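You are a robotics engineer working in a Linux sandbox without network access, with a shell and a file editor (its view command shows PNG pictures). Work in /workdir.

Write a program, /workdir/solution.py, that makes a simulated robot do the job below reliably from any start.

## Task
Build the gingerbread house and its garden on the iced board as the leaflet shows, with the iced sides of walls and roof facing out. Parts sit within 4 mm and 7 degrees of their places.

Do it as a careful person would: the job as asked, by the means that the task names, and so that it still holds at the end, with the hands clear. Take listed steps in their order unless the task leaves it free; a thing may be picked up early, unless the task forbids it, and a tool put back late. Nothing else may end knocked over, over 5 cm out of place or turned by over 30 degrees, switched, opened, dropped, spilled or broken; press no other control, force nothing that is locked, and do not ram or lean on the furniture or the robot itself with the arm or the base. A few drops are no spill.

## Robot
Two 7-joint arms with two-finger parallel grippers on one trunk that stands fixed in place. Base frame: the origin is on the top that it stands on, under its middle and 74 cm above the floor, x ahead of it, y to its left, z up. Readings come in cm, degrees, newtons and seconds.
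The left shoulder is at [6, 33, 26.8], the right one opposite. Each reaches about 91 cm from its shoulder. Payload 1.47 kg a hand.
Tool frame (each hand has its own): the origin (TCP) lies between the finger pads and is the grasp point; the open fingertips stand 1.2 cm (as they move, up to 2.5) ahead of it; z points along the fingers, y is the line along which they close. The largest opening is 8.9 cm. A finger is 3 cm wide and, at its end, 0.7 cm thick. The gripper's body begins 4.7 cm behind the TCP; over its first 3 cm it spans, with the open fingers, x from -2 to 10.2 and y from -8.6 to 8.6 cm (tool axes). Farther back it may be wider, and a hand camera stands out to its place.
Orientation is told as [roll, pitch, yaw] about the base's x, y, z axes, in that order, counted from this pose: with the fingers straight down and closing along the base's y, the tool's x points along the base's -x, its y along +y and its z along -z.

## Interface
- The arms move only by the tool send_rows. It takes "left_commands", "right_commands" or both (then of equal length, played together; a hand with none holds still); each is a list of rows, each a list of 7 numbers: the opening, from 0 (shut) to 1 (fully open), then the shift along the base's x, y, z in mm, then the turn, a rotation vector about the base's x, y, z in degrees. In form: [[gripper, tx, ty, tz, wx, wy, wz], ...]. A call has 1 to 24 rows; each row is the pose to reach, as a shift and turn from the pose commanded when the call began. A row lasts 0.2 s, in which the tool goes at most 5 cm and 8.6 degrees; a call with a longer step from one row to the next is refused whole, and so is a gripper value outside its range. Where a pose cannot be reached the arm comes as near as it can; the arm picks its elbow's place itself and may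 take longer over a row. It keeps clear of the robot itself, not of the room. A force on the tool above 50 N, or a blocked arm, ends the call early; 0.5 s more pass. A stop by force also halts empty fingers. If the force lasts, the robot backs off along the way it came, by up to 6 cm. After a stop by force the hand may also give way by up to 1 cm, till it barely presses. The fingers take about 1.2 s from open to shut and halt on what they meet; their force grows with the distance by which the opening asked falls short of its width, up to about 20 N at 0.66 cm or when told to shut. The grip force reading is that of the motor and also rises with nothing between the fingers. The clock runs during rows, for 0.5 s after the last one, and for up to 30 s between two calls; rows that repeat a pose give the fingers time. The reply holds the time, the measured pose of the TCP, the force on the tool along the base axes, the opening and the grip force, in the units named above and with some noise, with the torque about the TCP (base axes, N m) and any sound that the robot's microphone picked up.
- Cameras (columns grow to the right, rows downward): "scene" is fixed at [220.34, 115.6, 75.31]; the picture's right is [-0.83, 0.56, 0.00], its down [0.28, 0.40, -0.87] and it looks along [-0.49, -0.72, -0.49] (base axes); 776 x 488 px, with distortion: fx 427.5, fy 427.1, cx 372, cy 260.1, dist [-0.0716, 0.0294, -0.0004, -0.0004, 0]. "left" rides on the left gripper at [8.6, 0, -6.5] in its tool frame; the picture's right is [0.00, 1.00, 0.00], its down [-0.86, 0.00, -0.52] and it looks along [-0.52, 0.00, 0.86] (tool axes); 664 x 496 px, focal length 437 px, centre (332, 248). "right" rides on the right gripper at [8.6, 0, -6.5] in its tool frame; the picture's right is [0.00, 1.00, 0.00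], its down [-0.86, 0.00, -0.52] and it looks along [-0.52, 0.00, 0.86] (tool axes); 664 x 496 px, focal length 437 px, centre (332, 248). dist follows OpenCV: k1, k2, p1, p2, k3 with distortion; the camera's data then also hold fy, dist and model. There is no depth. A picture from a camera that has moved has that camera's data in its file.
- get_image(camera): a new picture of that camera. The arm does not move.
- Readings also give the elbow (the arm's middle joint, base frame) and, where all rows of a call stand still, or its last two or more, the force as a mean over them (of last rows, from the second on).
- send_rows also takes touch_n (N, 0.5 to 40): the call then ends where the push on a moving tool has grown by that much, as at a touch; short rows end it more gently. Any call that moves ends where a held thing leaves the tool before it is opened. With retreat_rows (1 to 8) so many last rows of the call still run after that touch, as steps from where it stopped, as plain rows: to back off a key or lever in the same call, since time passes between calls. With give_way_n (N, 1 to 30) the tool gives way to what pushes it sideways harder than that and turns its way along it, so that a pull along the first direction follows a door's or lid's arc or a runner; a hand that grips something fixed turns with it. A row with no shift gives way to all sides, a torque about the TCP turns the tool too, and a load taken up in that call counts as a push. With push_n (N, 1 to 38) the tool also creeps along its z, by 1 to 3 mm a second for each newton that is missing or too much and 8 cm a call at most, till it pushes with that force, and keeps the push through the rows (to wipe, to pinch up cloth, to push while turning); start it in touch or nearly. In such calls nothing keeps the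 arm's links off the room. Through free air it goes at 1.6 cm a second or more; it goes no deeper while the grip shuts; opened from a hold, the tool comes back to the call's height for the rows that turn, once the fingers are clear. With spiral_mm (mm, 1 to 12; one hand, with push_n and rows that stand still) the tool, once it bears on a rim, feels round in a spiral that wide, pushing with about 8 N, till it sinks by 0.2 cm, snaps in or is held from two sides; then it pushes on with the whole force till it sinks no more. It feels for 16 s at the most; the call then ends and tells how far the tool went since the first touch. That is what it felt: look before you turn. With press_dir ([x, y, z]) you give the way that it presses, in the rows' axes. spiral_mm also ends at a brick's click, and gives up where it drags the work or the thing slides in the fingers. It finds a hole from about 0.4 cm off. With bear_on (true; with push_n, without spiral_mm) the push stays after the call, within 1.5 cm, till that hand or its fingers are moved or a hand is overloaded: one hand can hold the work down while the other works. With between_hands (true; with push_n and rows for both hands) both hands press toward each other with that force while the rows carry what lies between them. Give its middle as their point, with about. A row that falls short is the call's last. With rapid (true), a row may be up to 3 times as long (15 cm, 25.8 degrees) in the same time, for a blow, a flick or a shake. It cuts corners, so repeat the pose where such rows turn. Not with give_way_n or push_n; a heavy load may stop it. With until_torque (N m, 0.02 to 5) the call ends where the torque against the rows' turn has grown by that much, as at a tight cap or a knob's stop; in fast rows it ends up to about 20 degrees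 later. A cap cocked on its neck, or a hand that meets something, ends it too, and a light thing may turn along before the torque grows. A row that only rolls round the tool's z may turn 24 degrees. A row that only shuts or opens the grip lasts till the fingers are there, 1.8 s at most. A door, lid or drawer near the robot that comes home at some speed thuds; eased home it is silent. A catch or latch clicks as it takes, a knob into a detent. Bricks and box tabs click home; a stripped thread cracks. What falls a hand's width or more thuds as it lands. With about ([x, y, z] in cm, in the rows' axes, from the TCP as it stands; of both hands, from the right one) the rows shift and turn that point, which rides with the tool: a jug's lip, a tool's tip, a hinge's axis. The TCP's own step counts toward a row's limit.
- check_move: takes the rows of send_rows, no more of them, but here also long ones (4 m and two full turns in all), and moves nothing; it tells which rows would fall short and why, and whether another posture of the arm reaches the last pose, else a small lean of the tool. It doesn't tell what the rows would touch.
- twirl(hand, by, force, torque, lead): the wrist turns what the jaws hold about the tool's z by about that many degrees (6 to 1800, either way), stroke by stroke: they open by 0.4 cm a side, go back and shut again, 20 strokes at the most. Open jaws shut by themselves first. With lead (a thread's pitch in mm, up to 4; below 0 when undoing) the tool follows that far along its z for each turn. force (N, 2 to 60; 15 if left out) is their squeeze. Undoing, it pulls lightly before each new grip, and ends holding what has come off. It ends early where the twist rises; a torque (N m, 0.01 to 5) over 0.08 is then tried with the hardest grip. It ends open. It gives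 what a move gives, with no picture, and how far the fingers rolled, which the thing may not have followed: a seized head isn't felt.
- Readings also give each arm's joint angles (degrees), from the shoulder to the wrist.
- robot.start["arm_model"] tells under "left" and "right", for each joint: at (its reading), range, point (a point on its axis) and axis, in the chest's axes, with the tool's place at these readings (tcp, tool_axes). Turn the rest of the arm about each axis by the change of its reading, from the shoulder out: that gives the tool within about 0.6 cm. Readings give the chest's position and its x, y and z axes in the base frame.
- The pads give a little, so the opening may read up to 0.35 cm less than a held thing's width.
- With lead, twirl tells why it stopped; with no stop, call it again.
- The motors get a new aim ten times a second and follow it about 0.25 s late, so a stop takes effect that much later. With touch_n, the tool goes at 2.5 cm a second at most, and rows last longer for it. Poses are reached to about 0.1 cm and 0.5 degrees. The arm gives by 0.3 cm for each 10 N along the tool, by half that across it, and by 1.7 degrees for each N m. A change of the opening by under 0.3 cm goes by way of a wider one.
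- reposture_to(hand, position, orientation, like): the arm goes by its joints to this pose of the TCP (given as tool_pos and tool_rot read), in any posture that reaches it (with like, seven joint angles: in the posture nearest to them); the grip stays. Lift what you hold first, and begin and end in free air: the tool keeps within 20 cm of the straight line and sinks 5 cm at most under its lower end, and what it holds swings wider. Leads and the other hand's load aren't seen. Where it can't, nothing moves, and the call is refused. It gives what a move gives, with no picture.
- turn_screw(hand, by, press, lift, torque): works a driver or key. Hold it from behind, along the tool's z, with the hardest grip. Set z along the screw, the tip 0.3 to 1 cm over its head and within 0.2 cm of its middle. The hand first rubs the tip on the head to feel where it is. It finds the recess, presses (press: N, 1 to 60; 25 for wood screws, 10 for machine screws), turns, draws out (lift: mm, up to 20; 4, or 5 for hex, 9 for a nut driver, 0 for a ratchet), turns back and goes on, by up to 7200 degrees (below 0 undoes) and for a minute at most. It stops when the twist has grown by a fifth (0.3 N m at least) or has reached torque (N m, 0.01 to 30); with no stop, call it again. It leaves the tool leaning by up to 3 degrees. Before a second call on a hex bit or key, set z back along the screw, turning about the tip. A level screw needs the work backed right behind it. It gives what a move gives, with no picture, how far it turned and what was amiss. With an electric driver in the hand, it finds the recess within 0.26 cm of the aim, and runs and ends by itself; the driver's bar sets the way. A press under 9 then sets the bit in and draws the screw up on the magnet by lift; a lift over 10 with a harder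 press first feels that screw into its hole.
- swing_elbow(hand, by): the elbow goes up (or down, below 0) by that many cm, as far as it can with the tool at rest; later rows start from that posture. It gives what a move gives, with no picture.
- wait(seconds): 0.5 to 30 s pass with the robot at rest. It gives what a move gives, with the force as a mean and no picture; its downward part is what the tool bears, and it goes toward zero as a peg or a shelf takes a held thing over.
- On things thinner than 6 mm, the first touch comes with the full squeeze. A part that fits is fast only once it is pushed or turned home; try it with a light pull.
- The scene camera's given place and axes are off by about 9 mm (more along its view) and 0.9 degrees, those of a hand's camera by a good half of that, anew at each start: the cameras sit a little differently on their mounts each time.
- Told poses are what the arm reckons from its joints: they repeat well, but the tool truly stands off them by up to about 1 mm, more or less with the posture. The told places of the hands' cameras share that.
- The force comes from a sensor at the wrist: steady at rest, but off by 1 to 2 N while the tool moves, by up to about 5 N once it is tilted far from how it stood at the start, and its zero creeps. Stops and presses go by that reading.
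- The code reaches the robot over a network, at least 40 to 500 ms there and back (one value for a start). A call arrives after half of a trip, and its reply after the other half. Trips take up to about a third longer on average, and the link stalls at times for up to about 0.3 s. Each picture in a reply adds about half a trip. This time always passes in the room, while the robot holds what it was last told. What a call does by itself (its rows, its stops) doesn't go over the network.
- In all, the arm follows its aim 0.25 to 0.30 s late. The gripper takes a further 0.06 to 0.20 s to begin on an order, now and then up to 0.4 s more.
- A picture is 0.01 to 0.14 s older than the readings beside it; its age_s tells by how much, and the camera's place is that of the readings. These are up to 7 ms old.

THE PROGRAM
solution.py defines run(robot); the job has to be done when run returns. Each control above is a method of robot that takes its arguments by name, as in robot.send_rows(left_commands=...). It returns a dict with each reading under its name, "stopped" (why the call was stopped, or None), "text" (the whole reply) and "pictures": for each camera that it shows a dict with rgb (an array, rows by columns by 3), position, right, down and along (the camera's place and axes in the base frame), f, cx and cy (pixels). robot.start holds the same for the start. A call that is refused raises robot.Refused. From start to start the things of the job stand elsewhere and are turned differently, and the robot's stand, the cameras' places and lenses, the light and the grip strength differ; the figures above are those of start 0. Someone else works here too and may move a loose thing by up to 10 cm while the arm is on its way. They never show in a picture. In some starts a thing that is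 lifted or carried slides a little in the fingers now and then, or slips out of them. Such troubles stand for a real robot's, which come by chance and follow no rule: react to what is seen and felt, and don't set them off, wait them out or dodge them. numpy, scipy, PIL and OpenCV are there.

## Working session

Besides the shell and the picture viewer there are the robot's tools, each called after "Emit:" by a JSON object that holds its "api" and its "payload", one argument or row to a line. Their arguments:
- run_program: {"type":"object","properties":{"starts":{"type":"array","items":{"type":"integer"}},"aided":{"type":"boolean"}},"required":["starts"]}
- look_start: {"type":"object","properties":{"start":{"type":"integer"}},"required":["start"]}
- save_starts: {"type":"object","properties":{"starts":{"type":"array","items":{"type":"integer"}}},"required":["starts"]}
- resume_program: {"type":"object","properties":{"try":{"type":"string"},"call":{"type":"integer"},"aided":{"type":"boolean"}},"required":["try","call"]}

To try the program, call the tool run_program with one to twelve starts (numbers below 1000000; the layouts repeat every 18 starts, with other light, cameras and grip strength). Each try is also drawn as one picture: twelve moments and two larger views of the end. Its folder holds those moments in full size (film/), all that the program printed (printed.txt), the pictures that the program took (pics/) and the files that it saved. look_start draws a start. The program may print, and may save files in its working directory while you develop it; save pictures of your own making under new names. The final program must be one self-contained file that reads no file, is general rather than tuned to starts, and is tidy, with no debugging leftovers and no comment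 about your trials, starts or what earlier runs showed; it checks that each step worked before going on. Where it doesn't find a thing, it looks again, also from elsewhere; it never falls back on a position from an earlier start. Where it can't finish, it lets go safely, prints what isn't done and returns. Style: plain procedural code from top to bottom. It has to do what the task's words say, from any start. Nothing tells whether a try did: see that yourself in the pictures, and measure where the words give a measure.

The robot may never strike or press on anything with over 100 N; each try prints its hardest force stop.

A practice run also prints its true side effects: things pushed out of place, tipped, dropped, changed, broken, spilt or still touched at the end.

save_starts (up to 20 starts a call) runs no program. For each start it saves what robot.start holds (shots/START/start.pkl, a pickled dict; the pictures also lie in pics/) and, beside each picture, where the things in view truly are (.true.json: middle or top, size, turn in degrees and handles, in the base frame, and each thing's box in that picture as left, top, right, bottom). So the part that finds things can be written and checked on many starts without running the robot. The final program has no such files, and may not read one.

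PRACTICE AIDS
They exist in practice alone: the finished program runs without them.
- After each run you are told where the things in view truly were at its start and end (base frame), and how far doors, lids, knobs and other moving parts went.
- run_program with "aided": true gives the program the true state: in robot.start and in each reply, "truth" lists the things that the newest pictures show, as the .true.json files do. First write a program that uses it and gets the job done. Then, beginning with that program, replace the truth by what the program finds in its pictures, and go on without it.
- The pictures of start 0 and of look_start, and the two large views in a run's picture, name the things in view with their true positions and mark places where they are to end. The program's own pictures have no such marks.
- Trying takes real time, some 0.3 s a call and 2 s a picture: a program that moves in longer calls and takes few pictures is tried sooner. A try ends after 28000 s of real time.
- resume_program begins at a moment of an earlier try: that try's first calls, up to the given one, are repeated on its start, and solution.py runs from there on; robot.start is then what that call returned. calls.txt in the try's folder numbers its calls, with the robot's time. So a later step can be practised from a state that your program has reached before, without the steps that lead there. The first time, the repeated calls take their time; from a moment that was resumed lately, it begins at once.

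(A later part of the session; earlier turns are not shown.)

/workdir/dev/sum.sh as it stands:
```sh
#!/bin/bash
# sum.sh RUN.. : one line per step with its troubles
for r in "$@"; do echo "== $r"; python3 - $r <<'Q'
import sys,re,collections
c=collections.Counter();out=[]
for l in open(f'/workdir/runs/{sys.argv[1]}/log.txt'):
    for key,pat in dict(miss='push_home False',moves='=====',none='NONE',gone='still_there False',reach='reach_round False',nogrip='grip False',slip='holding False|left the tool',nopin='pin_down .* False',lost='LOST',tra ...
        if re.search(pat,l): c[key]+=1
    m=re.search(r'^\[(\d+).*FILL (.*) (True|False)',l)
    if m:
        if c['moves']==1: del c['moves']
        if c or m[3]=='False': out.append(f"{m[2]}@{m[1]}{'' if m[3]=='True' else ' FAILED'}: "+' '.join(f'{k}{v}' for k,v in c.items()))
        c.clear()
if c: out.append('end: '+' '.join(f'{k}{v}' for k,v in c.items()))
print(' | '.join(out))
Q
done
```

Emit:
{"api": "run_program", "payload": {
  "starts": [73,74,76,79,82,84,86,87]
}}

```text
start 73: the program ran to its end; ended at 1688 s after 901 calls; force stops 0; side effects: none; picture: runs/037_start73/film.png
truly, at the start (base frame, cm): iced board middle [43.0, 2.0, 0.9], turned 90.0 degrees; gable with doorway middle [42.0, -34.9, 6.2], turned 85.0 degrees; gable with window middle [34.5, -34.2, 6.2], turned 85.0 degrees; red door cookie middle [45.0, 34.5, 3.2], turned 90.0 degrees; chimney cookie middle [44.9, 47.7, 2.1], turned 137.0 degrees; side wall cookie middle [49.9, -35.6, 3.8], turned 85.0 degrees; roof cookie middle [43.3, -20.9, 4.4], turned 85.0 degrees; tree cookie with a foot middle [44.5, 21.5, 3.6], turned 90.0 degrees; tree cookie with a tip middle [38.5, 21.5, 3.8], turned 90.0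 degrees; candy cane middle [30.1, 43.3, 0.5], turned -156.0 degrees; side wall cookie middle [51.3, -21.7, 3.8], turned 85.0 degrees; roof cookie middle [35.8, -20.2, 4.4], turned 85.0 degrees; tree cookie with a foot middle [44.5, 28.0, 3.6], turned 90.0 degrees; tree cookie with a tip middle [38.5, 28.0, 3.8], turned 90.0 degrees; candy cane middle [48.8, 54.8, 0.5], turned -89.0 degrees; gumdrop middle [53.5, 28.0, 3.3], turned 90.0 degrees
truly, at the end (base frame, cm): iced board middle [43.0, 2.0, 0.9], turned 90.0 degrees; gable with doorway middle [43.7, 1.9, 6.2], turned 90.0 degrees; gable with window middle [35.3, 2.0, 6.2], turned -90.0 degrees; red door cookie middle [45.8, 3.8, 3.2], turned 0.0 degrees; chimney cookie middle [39.5, 2.0, 13.6], turned -90.0 degrees; side wall cookie middle [39.5, -2.7, 3.8], turned 0.0 degrees; roof cookie middle [39.5, -1.4, 9.5], turned 0.0 degrees; tree cookie with a foot middle [47.5, -7.6, 3.6], turned 90.0 degrees; tree cookie with a tip middle [47.4, -7.6, 5.0], turned 0.0 degrees; candy cane middle [37.5, -9.4, 4.6], turned -89.0 degrees; side wall cookie middle [39.5, 6.6, 3.8], turned 180.0 degrees; roof cookie middle [39.4, 5.3, 9.5], turned 180.0 degrees; tree cookie with a foot middle [47.5, 11.5, 3.6], turned 90.0 degrees; tree cookie with a tip middle [47.4, 11.5, 5.0], turned 0.0 degrees; candy cane middle [37.5, 13.4, 4.6], turned 90.0 degrees; gumdrop middle [50.9, -3.4, 2.1], turned 90.0 degrees
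The house and its garden are built.
[901 1688s/2404 p191] END

start 74: the program ran to its end; ended at 1954 s after 1147 calls; force stops 0; side effects: none; picture: runs/037_start74/film.png
truly, at the start (base frame, cm): iced board middle [45.0, -7.2, 0.9], turned 92.0 degrees; gable with doorway middle [42.2, -44.2, 6.2], turned 89.0 degrees; gable with window middle [34.7, -44.1, 6.2], turned 89.0 degrees; red door cookie middle [45.8, 30.2, 3.2], turned 85.0 degrees; chimney cookie middle [26.2, 36.4, 2.1], turned -10.0 degrees; side wall cookie middle [50.2, -44.4, 3.8], turned 89.0 degrees; roof cookie middle [42.6, -30.3, 4.4], turned 89.0 degrees; tree cookie with a foot middle [44.2, 17.2, 3.6], turned 85.0 degrees; tree cookie with a tip middle [38.2, 17.8, 3.8], turned 85.0 degrees; candy cane middle [58.6, 13.8, 0.5], turned 156.0 degrees; side wall cookie middle [50.6, -30.5, 3.8], turned 89.0 degrees; roof cookie middle [35.1, -30.1, 4.4], turned 89.0 degrees; tree cookie with a foot middle [44.7, 23.7, 3.6], turned 85.0 degrees; tree cookie with a tip middle [38.8, 24.3, 3.8], turned 85.0 degrees; candy cane middle [27.7, 30.9, 0.5], turned -112.0 degrees; gumdrop middle [53.7, 22.9, 3.3], turned 85.0 degrees
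truly, at the end (base frame, cm): iced board middle [45.0, -7.2, 0.9], turned 92.0 degrees; gable with doorway middle [46.2, -6.5, 6.8], turned 91.0 degrees; gable with window middle [36.9, -7.4, 6.2], turned -88.0 degrees; red door cookie middle [47.8, -5.2, 3.2], turned 2.0 degrees; chimney cookie middle [47.4, 36.0, 3.9], turned -95.0 degrees; side wall cookie middle [41.6, -11.7, 3.8], turned 2.0 degrees; roof cookie middle [43.3, -17.6, 3.8], turned -53.0 degrees; tree cookie with a foot middle [49.8, -16.5, 3.6], turned 92.0 degrees; tree cookie with a tip middle [49.7, -16.4, 5.0], turned -178.0 degrees; candy cane middle [58.6, 13.8, 0.5], turned 156.0 degrees; side wall cookie middle [41.3, -2.6, 3.8], turned -178.0 degrees; roof cookie middle [35.1, -30.1, 4.4], turned 89.0 degrees; tree cookie with a foot middle [49.2, 2.4, 3.6], turned 92.0 degrees; tree cookie with a tip middle [49.2, 2.4, 5.0], turned 2.0 degrees; candy cane middle [39.2, 4.1, 4.6], turned 92.0 degrees; gumdrop middle [52.9, -12.3, 2.1], turned 92.0 degrees
FAILED left roof
FAILED left candy cane
Not done: left roof, right roof, chimney, left candy cane
[1147 1954s/2876 p251] END

start 76: the program ran to its end; ended at 1394 s after 903 calls; force stops 0; side effects: none; picture: runs/037_start76/film.png
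truly, at the start (base frame, cm): iced board middle [45.7, -6.3, 0.9], turned 91.0 degrees; gable with doorway middle [44.7, -42.4, 6.2], turned 91.0 degrees; gable with window middle [37.2, -42.5, 6.2], turned 91.0 degrees; red door cookie middle [45.0, 29.5, 3.2], turned 90.0 degrees; chimney cookie middle [61.5, 20.8, 2.1], turned -110.0 degrees; side wall cookie middle [52.7, -42.2, 3.8], turned 91.0 degrees; roof cookie middle [44.4, -28.4, 4.4], turned 91.0 degrees; tree cookie with a foot middle [44.5, 16.5, 3.6], turned 90.0 degrees; tree cookie with a tip middle [38.5, 16.5, 3.8], turned 90.0 degrees; candy cane middle [27.6, 46.4, 0.5], turned 27.0 degrees; side wall cookie middle [52.4, -28.2, 3.8], turned 91.0 degrees; roof cookie middle [36.9, -28.5, 4.4], turned 91.0 degrees; tree cookie with a foot middle [44.5, 23.0, 3.6], turned 90.0 degrees; tree cookie with a tip middle [38.5, 23.0, 3.8], turned 90.0 degrees; candy cane middle [31.6, 23.1, 0.5], turned 166.0 degrees; gumdrop middle [53.5, 23.0, 3.3], turned 90.0 degrees
truly, at the end (base frame, cm): iced board middle [45.7, -6.3, 0.9], turned 91.0 degrees; gable with doorway middle [46.4, -6.3, 6.2], turned 91.0 degrees; gable with window middle [38.1, -6.4, 6.2], turned -89.0 degrees; red door cookie middle [48.5, -4.4, 3.2], turned 1.0 degrees; chimney cookie middle [42.2, -6.4, 13.6], turned -89.0 degrees; side wall cookie middle [42.3, -11.0, 3.8], turned 1.0 degrees; roof cookie middle [42.3, -9.7, 9.5], turned 1.0 degrees; tree cookie with a foot middle [50.3, -15.7, 3.6], turned 91.0 degrees; tree cookie with a tip middle [50.3, -15.7, 5.0], turned 1.0 degrees; candy cane middle [40.4, -17.8, 4.6], turned -89.0 degrees; side wall cookie middle [42.2, -1.7, 3.8], turned -179.0 degrees;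 roof cookie middle [42.2, -3.0, 9.5], turned -179.0 degrees; tree cookie with a foot middle [50.0, 3.3, 3.6], turned 91.0 degrees; tree cookie with a tip middle [50.0, 3.3, 5.0], turned 1.0 degrees; candy cane middle [40.0, 5.0, 4.6], turned 91.0 degrees; gumdrop middle [53.6, -11.6, 2.1], turned 31.0 degrees
The house and its garden are built.
[903 1394s/2175 p182] END

start 79: the program ran to its end; ended at 1487 s after 869 calls; force stops 0; side effects: none; picture: runs/037_start79/film.png
truly, at the start (base frame, cm): iced board middle [43.0, -3.0, 0.9], turned 90.0 degrees; gable with doorway middle [47.4, -40.4, 6.2], turned 92.0 degrees; gable with window middle [39.9, -40.6, 6.2], turned 92.0 degrees; red door cookie middle [43.6, 31.8, 3.2], turned 83.0 degrees; chimney cookie middle [62.9, 23.1, 2.1], turned -84.0 degrees; side wall cookie middle [55.4, -40.2, 3.8], turned 92.0 degrees; roof cookie middle [47.0, -26.4, 4.4], turned 92.0 degrees; tree cookie with a foot middle [41.7, 19.0, 3.6], turned 83.0 degrees; tree cookie with a tip middle [35.7, 19.6, 3.8], turned 83.0 degrees; candy cane middle [58.5, 9.9, 0.5], turned 110.0 degrees; side wall cookie middle [55.0, -26.2, 3.8], turned 92.0 degrees; roof cookie middle [39.5, -26.6, 4.4], turned 92.0 degrees; tree cookie with a foot middle [42.4, 25.4, 3.6], turned 83.0 degrees; tree cookie with a tip middle [36.4, 26.1, 3.8], turned 83.0 degrees; candy cane middle [44.7, 10.7, 1.6], turned -144.0 degrees; gumdrop middle [51.3, 24.4, 3.3], turned 83.0 degrees
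truly, at the end (base frame, cm): iced board middle [43.0, -3.0, 0.9], turned 90.0 degrees; gable with doorway middle [43.6, -3.0, 6.2], turned 90.0 degrees; gable with window middle [35.4, -3.0, 6.2], turned -90.0 degrees; red door cookie middle [45.8, -1.2, 3.2], turned 0.0 degrees; chimney cookie middle [39.6, -3.0, 13.6], turned -90.0 degrees; roof cookie middle [39.6, -6.4, 9.5], turned 0.0 degrees; tree cookie with a foot middle [47.5, -12.5, 3.6], turned 90.0 degrees; tree cookie with a tip middle [47.5, -12.5, 5.0], turned 0.0 degrees; candy cane middle [37.5, 8.4, 4.6], turned 90.0 degrees; side wall cookie middle [39.5, 1.6, 3.8], turned 180.0 degrees; roof cookie middle [39.5, 0.3, 9.5], turned -180.0 degrees; tree cookie with a foot middle [47.5, 6.4, 3.6], turned 90.0 degrees; tree cookie with a tip middle [47.5, 6.4, 5.0], turned 0.0 degrees; candy cane middle [37.5, -14.3, 4.7], turned -90.0 degrees; gumdrop middle [50.8, -8.5, 2.1], turned 90.0 degrees; gumdrop middle [50.8, -4.9, 2.1], turned -89.0 degrees
The house and its garden are built.
[869 1487s/2301 p173] END

start 82: the program ran to its end; ended at 1392 s after 915 calls; force stops 0; side effects: none; picture: runs/037_start82/film.png
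truly, at the start (base frame, cm): iced board middle [41.7, -3.0, 0.9], turned 92.0 degrees; gable with doorway middle [41.3, -41.5, 6.2], turned 88.0 degrees; gable with window middle [33.8, -41.2, 6.2], turned 88.0 degrees; red door cookie middle [44.2, 36.9, 3.2], turned 76.0 degrees; chimney cookie middle [31.7, 42.3, 1.9], turned -54.0 degrees; side wall cookie middle [49.3, -41.9, 3.8], turned 88.0 degrees; roof cookie middle [41.9, -27.5, 4.4], turned 88.0 degrees; tree cookie with a foot middle [40.6, 24.5, 3.6], turned 76.0 degrees; tree cookie with a tip middle [34.7, 25.9, 3.8], turned 76.0 degrees; candy cane middle [59.9, 8.2, 0.5], turned -73.0 degrees; side wall cookie middle [49.9, -27.9, 3.8], turned 88.0 degrees; roof cookie middle [34.4, -27.2, 4.4], turned 88.0 degrees; tree cookie with a foot middle [42.2, 30.8, 3.6], turned 76.0 degrees; tree cookie with a tip middle [36.3, 32.2, 3.8], turned 76.0 degrees; candy cane middle [30.5, 34.4, 0.5], turned -41.0 degrees; gumdrop middle [50.9, 28.6, 3.3], turned 76.0 degrees
truly, at the end (base frame, cm): iced board middle [41.7, -3.0, 0.9], turned 92.0 degrees; gable with doorway middle [42.4, -3.0, 6.2], turned 92.0 degrees; gable with window middle [34.1, -3.3, 6.2], turned -88.0 degrees; red door cookie middle [44.5, -1.1, 3.2], turned 2.0 degrees; chimney cookie middle [38.2, -3.2, 13.6], turned -88.0 degrees; roof cookie middle [38.5, -6.5, 9.5], turned 2.0 degrees; tree cookie with a foot middle [46.6, -12.3, 3.6], turned 92.0 degrees; tree cookie with a tip middle [46.6, -12.3, 5.0], turned 2.0 degrees; candy cane middle [36.6, -14.7, 4.6], turned -88.0 degrees; side wall cookie middle [38.0, 1.5, 3.8], turned -178.0 degrees; roof cookie middle [38.0, 0.2, 9.5], turned -178.0 degrees; tree cookie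 with a foot middle [45.8, 6.6, 3.6], turned 92.0 degrees; tree cookie with a tip middle [45.8, 6.6, 5.0], turned 2.0 degrees; candy cane middle [35.7, 8.1, 4.6], turned 92.0 degrees; gumdrop middle [49.8, -8.1, 2.1], turned 92.0 degrees; gumdrop middle [49.5, -4.5, 2.1], turned -87.0 degrees
The house and its garden are built.
[915 1392s/2161 p180] END

start 84: the program ran to its end; ended at 1336 s after 874 calls; force stops 0; side effects: none; picture: runs/037_start84/film.png
truly, at the start (base frame, cm): iced board middle [42.1, -6.2, 0.9], turned 97.0 degrees; gable with doorway middle [41.3, -44.1, 6.2], turned 81.0 degrees; gable with window middle [33.9, -42.9, 6.2], turned 81.0 degrees; red door cookie middle [45.0, 29.5, 3.2], turned 90.0 degrees; chimney cookie middle [17.2, 42.2, 2.1], turned 23.0 degrees; side wall cookie middle [49.2, -45.3, 3.8], turned 81.0 degrees; roof cookie middle [43.4, -30.2, 4.4], turned 81.0 degrees; tree cookie with a foot middle [44.5, 16.5, 3.6], turned 90.0 degrees; tree cookie with a tip middle [38.5, 16.5, 3.8], turned 90.0 degrees; candy cane middle [29.8, 38.5, 0.5], turned 78.0 degrees; side wall cookie middle [51.3, -31.5, 3.8], turned 81.0 degrees; roof cookie middle [36.0, -29.1, 4.4], turned 81.0 degrees; tree cookie with a foot middle [44.5, 23.0, 3.6], turned 90.0 degrees; tree cookie with a tip middle [38.5, 23.0, 3.8], turned 90.0 degrees; candy cane middle [25.2, 43.9, 0.5], turned 48.0 degrees; gumdrop middle [53.5, 23.0, 3.3], turned 90.0 degrees
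truly, at the end (base frame, cm): iced board middle [42.1, -6.2, 0.9], turned 97.0 degrees; gable with doorway middle [42.8, -6.1, 6.2], turned 97.0 degrees; gable with window middle [34.5, -7.1, 6.2], turned -83.0 degrees; red door cookie middle [44.7, -4.0, 3.2], turned 7.0 degrees; chimney cookie middle [38.7, -6.6, 13.6], turned -83.0 degrees; roof cookie middle [39.5, -9.9, 9.5], turned 7.0 degrees; tree cookie with a foot middle [47.7, -15.1, 3.6], turned 97.0 degrees; tree cookie with a tip middle [47.8, -15.1, 5.0], turned 7.0 degrees; candy cane middle [35.4, 4.5, 4.6], turned 97.0 degrees; side wall cookie middle [38.2, -1.9, 3.8], turned -173.0 degrees; roof cookie middle [38.2, -3.3, 9.5], turned -173.0 degrees; tree cookie with a foot middle [45.6, 3.8, 3.6], turned 96.0 degrees; tree cookie with a tip middle [45.6, 3.8, 5.0], turned 6.0 degrees; candy cane middle [38.0, -18.2, 4.6], turned -84.0 degrees; gumdrop middle [50.5, -10.7, 2.1], turned 96.0 degrees; gumdrop middle [50.1, -7.1, 2.1], turned 97.0 degrees
The house and its garden are built.
[874 1336s/2100 p171] END

start 86: the program ran to its end; ended at 1643 s after 1049 calls; force stops 0; side effects: none; picture: runs/037_start86/film.png
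truly, at the start (base frame, cm): iced board middle [48.8, -14.1, 0.9], turned 91.0 degrees; gable with doorway middle [42.9, -54.4, 6.2], turned 99.0 degrees; gable with window middle [35.4, -55.5, 6.2], turned 99.0 degrees; red door cookie middle [45.0, 19.5, 3.2], turned 90.0 degrees; chimney cookie middle [40.8, 32.5, 1.3], turned 171.0 degrees; side wall cookie middle [50.8, -53.2, 3.8], turned 99.0 degrees; roof cookie middle [40.8, -40.5, 4.4], turned 99.0 degrees; tree cookie with a foot middle [44.5, 6.5, 3.6], turned 90.0 degrees; tree cookie with a tip middle [38.5, 6.5, 3.8], turned 90.0 degrees; candy cane middle [34.2, 3.8, 0.5], turned -19.0 degrees; side wall cookie middle [48.7, -39.4, 3.8], turned 99.0 degrees; roof cookie middle [33.4, -41.7, 4.4], turned 99.0 degrees; tree cookie with a foot middle [44.5, 13.0, 3.6], turned 90.0 degrees; tree cookie with a tip middle [38.5, 13.0, 3.8], turned 90.0 degrees; candy cane middle [59.8, 7.2, 0.5], turned 174.0 degrees; gumdrop middle [53.5, 13.0, 3.3], turned 90.0 degrees
truly, at the end (base frame, cm): iced board middle [48.8, -14.1, 0.9], turned 91.0 degrees; gable with doorway middle [49.5, -14.0, 6.2], turned 91.0 degrees; gable with window middle [41.1, -14.2, 6.2], turned -89.0 degrees; red door cookie middle [51.5, -12.2, 3.2], turned -179.0 degrees; chimney cookie middle [45.3, -14.1, 13.6], turned 91.0 degrees; side wall cookie middle [45.4, -18.8, 3.8], turned 1.0 degrees; roof cookie middle [45.6, -17.4, 9.5], turned 1.0 degrees; tree cookie with a foot middle [53.5, -23.4, 3.6], turned -89.0 degrees; tree cookie with a tip middle [53.5, -23.4, 5.0], turned 1.0 degrees; candy cane middle [43.5, -25.6, 4.6], turned -89.0 degrees; side wall cookie middle [45.2, -9.5, 3.8], turned -179.0 degrees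; roof cookie middle [45.4, -10.8, 9.5], turned -179.0 degrees; tree cookie with a foot middle [53.1, -4.5, 3.6], turned 91.0 degrees; tree cookie with a tip middle [53.1, -4.4, 5.0], turned 1.0 degrees; candy cane middle [43.1, -2.9, 4.7], turned 91.0 degrees; gumdrop middle [56.7, -19.3, 2.1], turned 30.0 degrees
The house and its garden are built.
[1049 1642s/2505 p213] END

start 87: the program ran to its end; ended at 1486 s after 978 calls; force stops 0; side effects: none; picture: runs/037_start87/film.png
truly, at the start (base frame, cm): iced board middle [48.3, 6.4, 0.9], turned 83.0 degrees; gable with doorway middle [45.0, -32.3, 6.2], turned 99.0 degrees; gable with window middle [37.6, -33.4, 6.2], turned 99.0 degrees; red door cookie middle [45.0, 39.5, 3.2], turned 90.0 degrees; chimney cookie middle [55.1, 52.1, 2.1], turned 79.0 degrees; side wall cookie middle [52.9, -31.1, 3.8], turned 99.0 degrees; roof cookie middle [43.0, -18.4, 4.4], turned 99.0 degrees; tree cookie with a foot middle [44.5, 26.5, 3.6], turned 90.0 degrees; tree cookie with a tip middle [38.5, 26.5, 3.8], turned 90.0 degrees; candy cane middle [62.6, 35.3, 0.5], turned 11.0 degrees; side wall cookie middle [50.9, -17.2, 3.8], turned 99.0 degrees; roof cookie middle [35.5, -19.5, 4.4], turned 99.0 degrees; tree cookie with a foot middle [44.5, 33.0, 3.6], turned 90.0 degrees; tree cookie with a tip middle [38.5, 33.0, 3.8], turned 90.0 degrees; candy cane middle [21.5, 36.9, 0.5], turned -79.0 degrees; gumdrop middle [53.5, 33.0, 3.3], turned 90.0 degrees
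truly, at the end (base frame, cm): iced board middle [48.3, 6.4, 0.9], turned 83.0 degrees; gable with doorway middle [48.9, 6.3, 6.2], turned 83.0 degrees; gable with window middle [40.6, 7.3, 6.2], turned -97.0 degrees; red door cookie middle [51.3, 7.8, 3.2], turned -7.0 degrees; chimney cookie middle [44.9, 6.8, 13.6], turned -97.0 degrees; side wall cookie middle [44.3, 2.2, 3.8], turned -7.0 degrees; roof cookie middle [44.4, 3.5, 9.5], turned -7.0 degrees; tree cookie with a foot middle [51.6, -3.6, 3.6], turned 83.0 degrees; tree cookie with a tip middle [51.7, -3.6, 5.0], turned -7.0 degrees; candy cane middle [41.5, -4.1, 4.7], turned -97.0 degrees; side wall cookie middle [45.4, 11.4, 3.8], turned 173.0 degrees; roof cookie middle [45.2, 10.1, 9.5], turned 173.0 degrees; tree cookie with a foot middle [53.9, 15.2, 3.6], turned 83.0 degrees; tree cookie with a tip middle [53.9, 15.2, 5.0], turned 174.0 degrees; candy cane middle [44.1, 18.3, 4.6], turned 82.0 degrees; gumdrop middle [55.4, 0.2, 2.1], turned 83.0 degrees
The house and its garden are built.
[978 1486s/2483 p193] END
```

```bash
cd /workdir && dev/sum.sh $(cd runs; ls -d 037*) 2>&1 | head -120
```

```text
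== 037_start73
left candy cane@651: moves3 refused1 slip2 off1 travel1 unput1 miss1 | right candy cane@726: moves2 | gumdrop 2@806: moves2 slip2 unput1 | gumdrop 3@866: moves2
== 037_start74
gable with the window@124: off1 | right wall@212: off1 | gable with the doorway@298: miss2 nopin1 | door@362: miss1 | left roof@554 FAILED: moves3 nopin13 wrong1 off2 lost1 none2 | left tree foot@611: miss1 | left tree tip@773: moves3 miss1 unput1 | right tree tip@827: off1 | left candy cane@872 FAILED: moves3 none2 | right candy cane@960: moves3 reach1 blocked1 leant1 off1 | gumdrop 2@1034: off1 | gumdrop 3@1094: miss3 off1 | end: off5 nopin2
== 037_start76
left wall@162: miss1 | gable with the doorway@239: off1 | left tree foot@463: miss1 | left candy cane@678: moves2 | right candy cane@770: moves3 gone1 reach1 | gumdrop 4@894: miss1
== 037_start79
gable with the window@143: moves2 | gable with the doorway@261: off1 | right candy cane@707: moves2 | gumdrop 2@794: miss1
== 037_start82
left wall@163: miss1 | right wall@205: miss1 | left candy cane@679: moves2 | right candy cane@754: moves2 refused2 | gumdrop 3@871: moves2 gone1 reach1 off1
== 037_start84
left wall@150: off1 | right wall@193: off1 | chimney@413: travel3 | left candy cane@667: moves2 | right candy cane@735: moves2 refused1
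== 037_start86
gable with the doorway@262: off1 miss4 | door@307: miss1 | left roof@353: off1 | left candy cane@737: moves3 | right candy cane@804: moves2 | gumdrop 1@855: miss2 | gumdrop 4@1040: moves4 reach1 off1 slip3 unput1 travel1
== 037_start87
right wall@215: miss1 | left tree foot@489: miss1 | left candy cane@710: moves2 | right candy cane@791: moves3 none1 refused1 | gumdrop 1@835: miss1 | gumdrop 2@896: moves2 reach1 nopin1 | gumdrop 3@940: miss1
```

```bash
cd /workdir && wc -l src/*.py solution.py && cat runs/037_start74/printed.txt | head -30 && wc -l runs/037_start74/log.txt
```

```text
   278 src/a_geometry.py
   403 src/b_arms.py
   450 src/c_vision.py
   312 src/d_finding.py
   228 src/e_planning.py
   220 src/f_handling.py
   156 src/g_job.py
  2162 solution.py
  4209 total
FAILED left roof
FAILED left candy cane
Not done: left roof, right roof, chimney, left candy cane
[1147 1954s/2876 p251] END
605 runs/037_start74/log.txt
```

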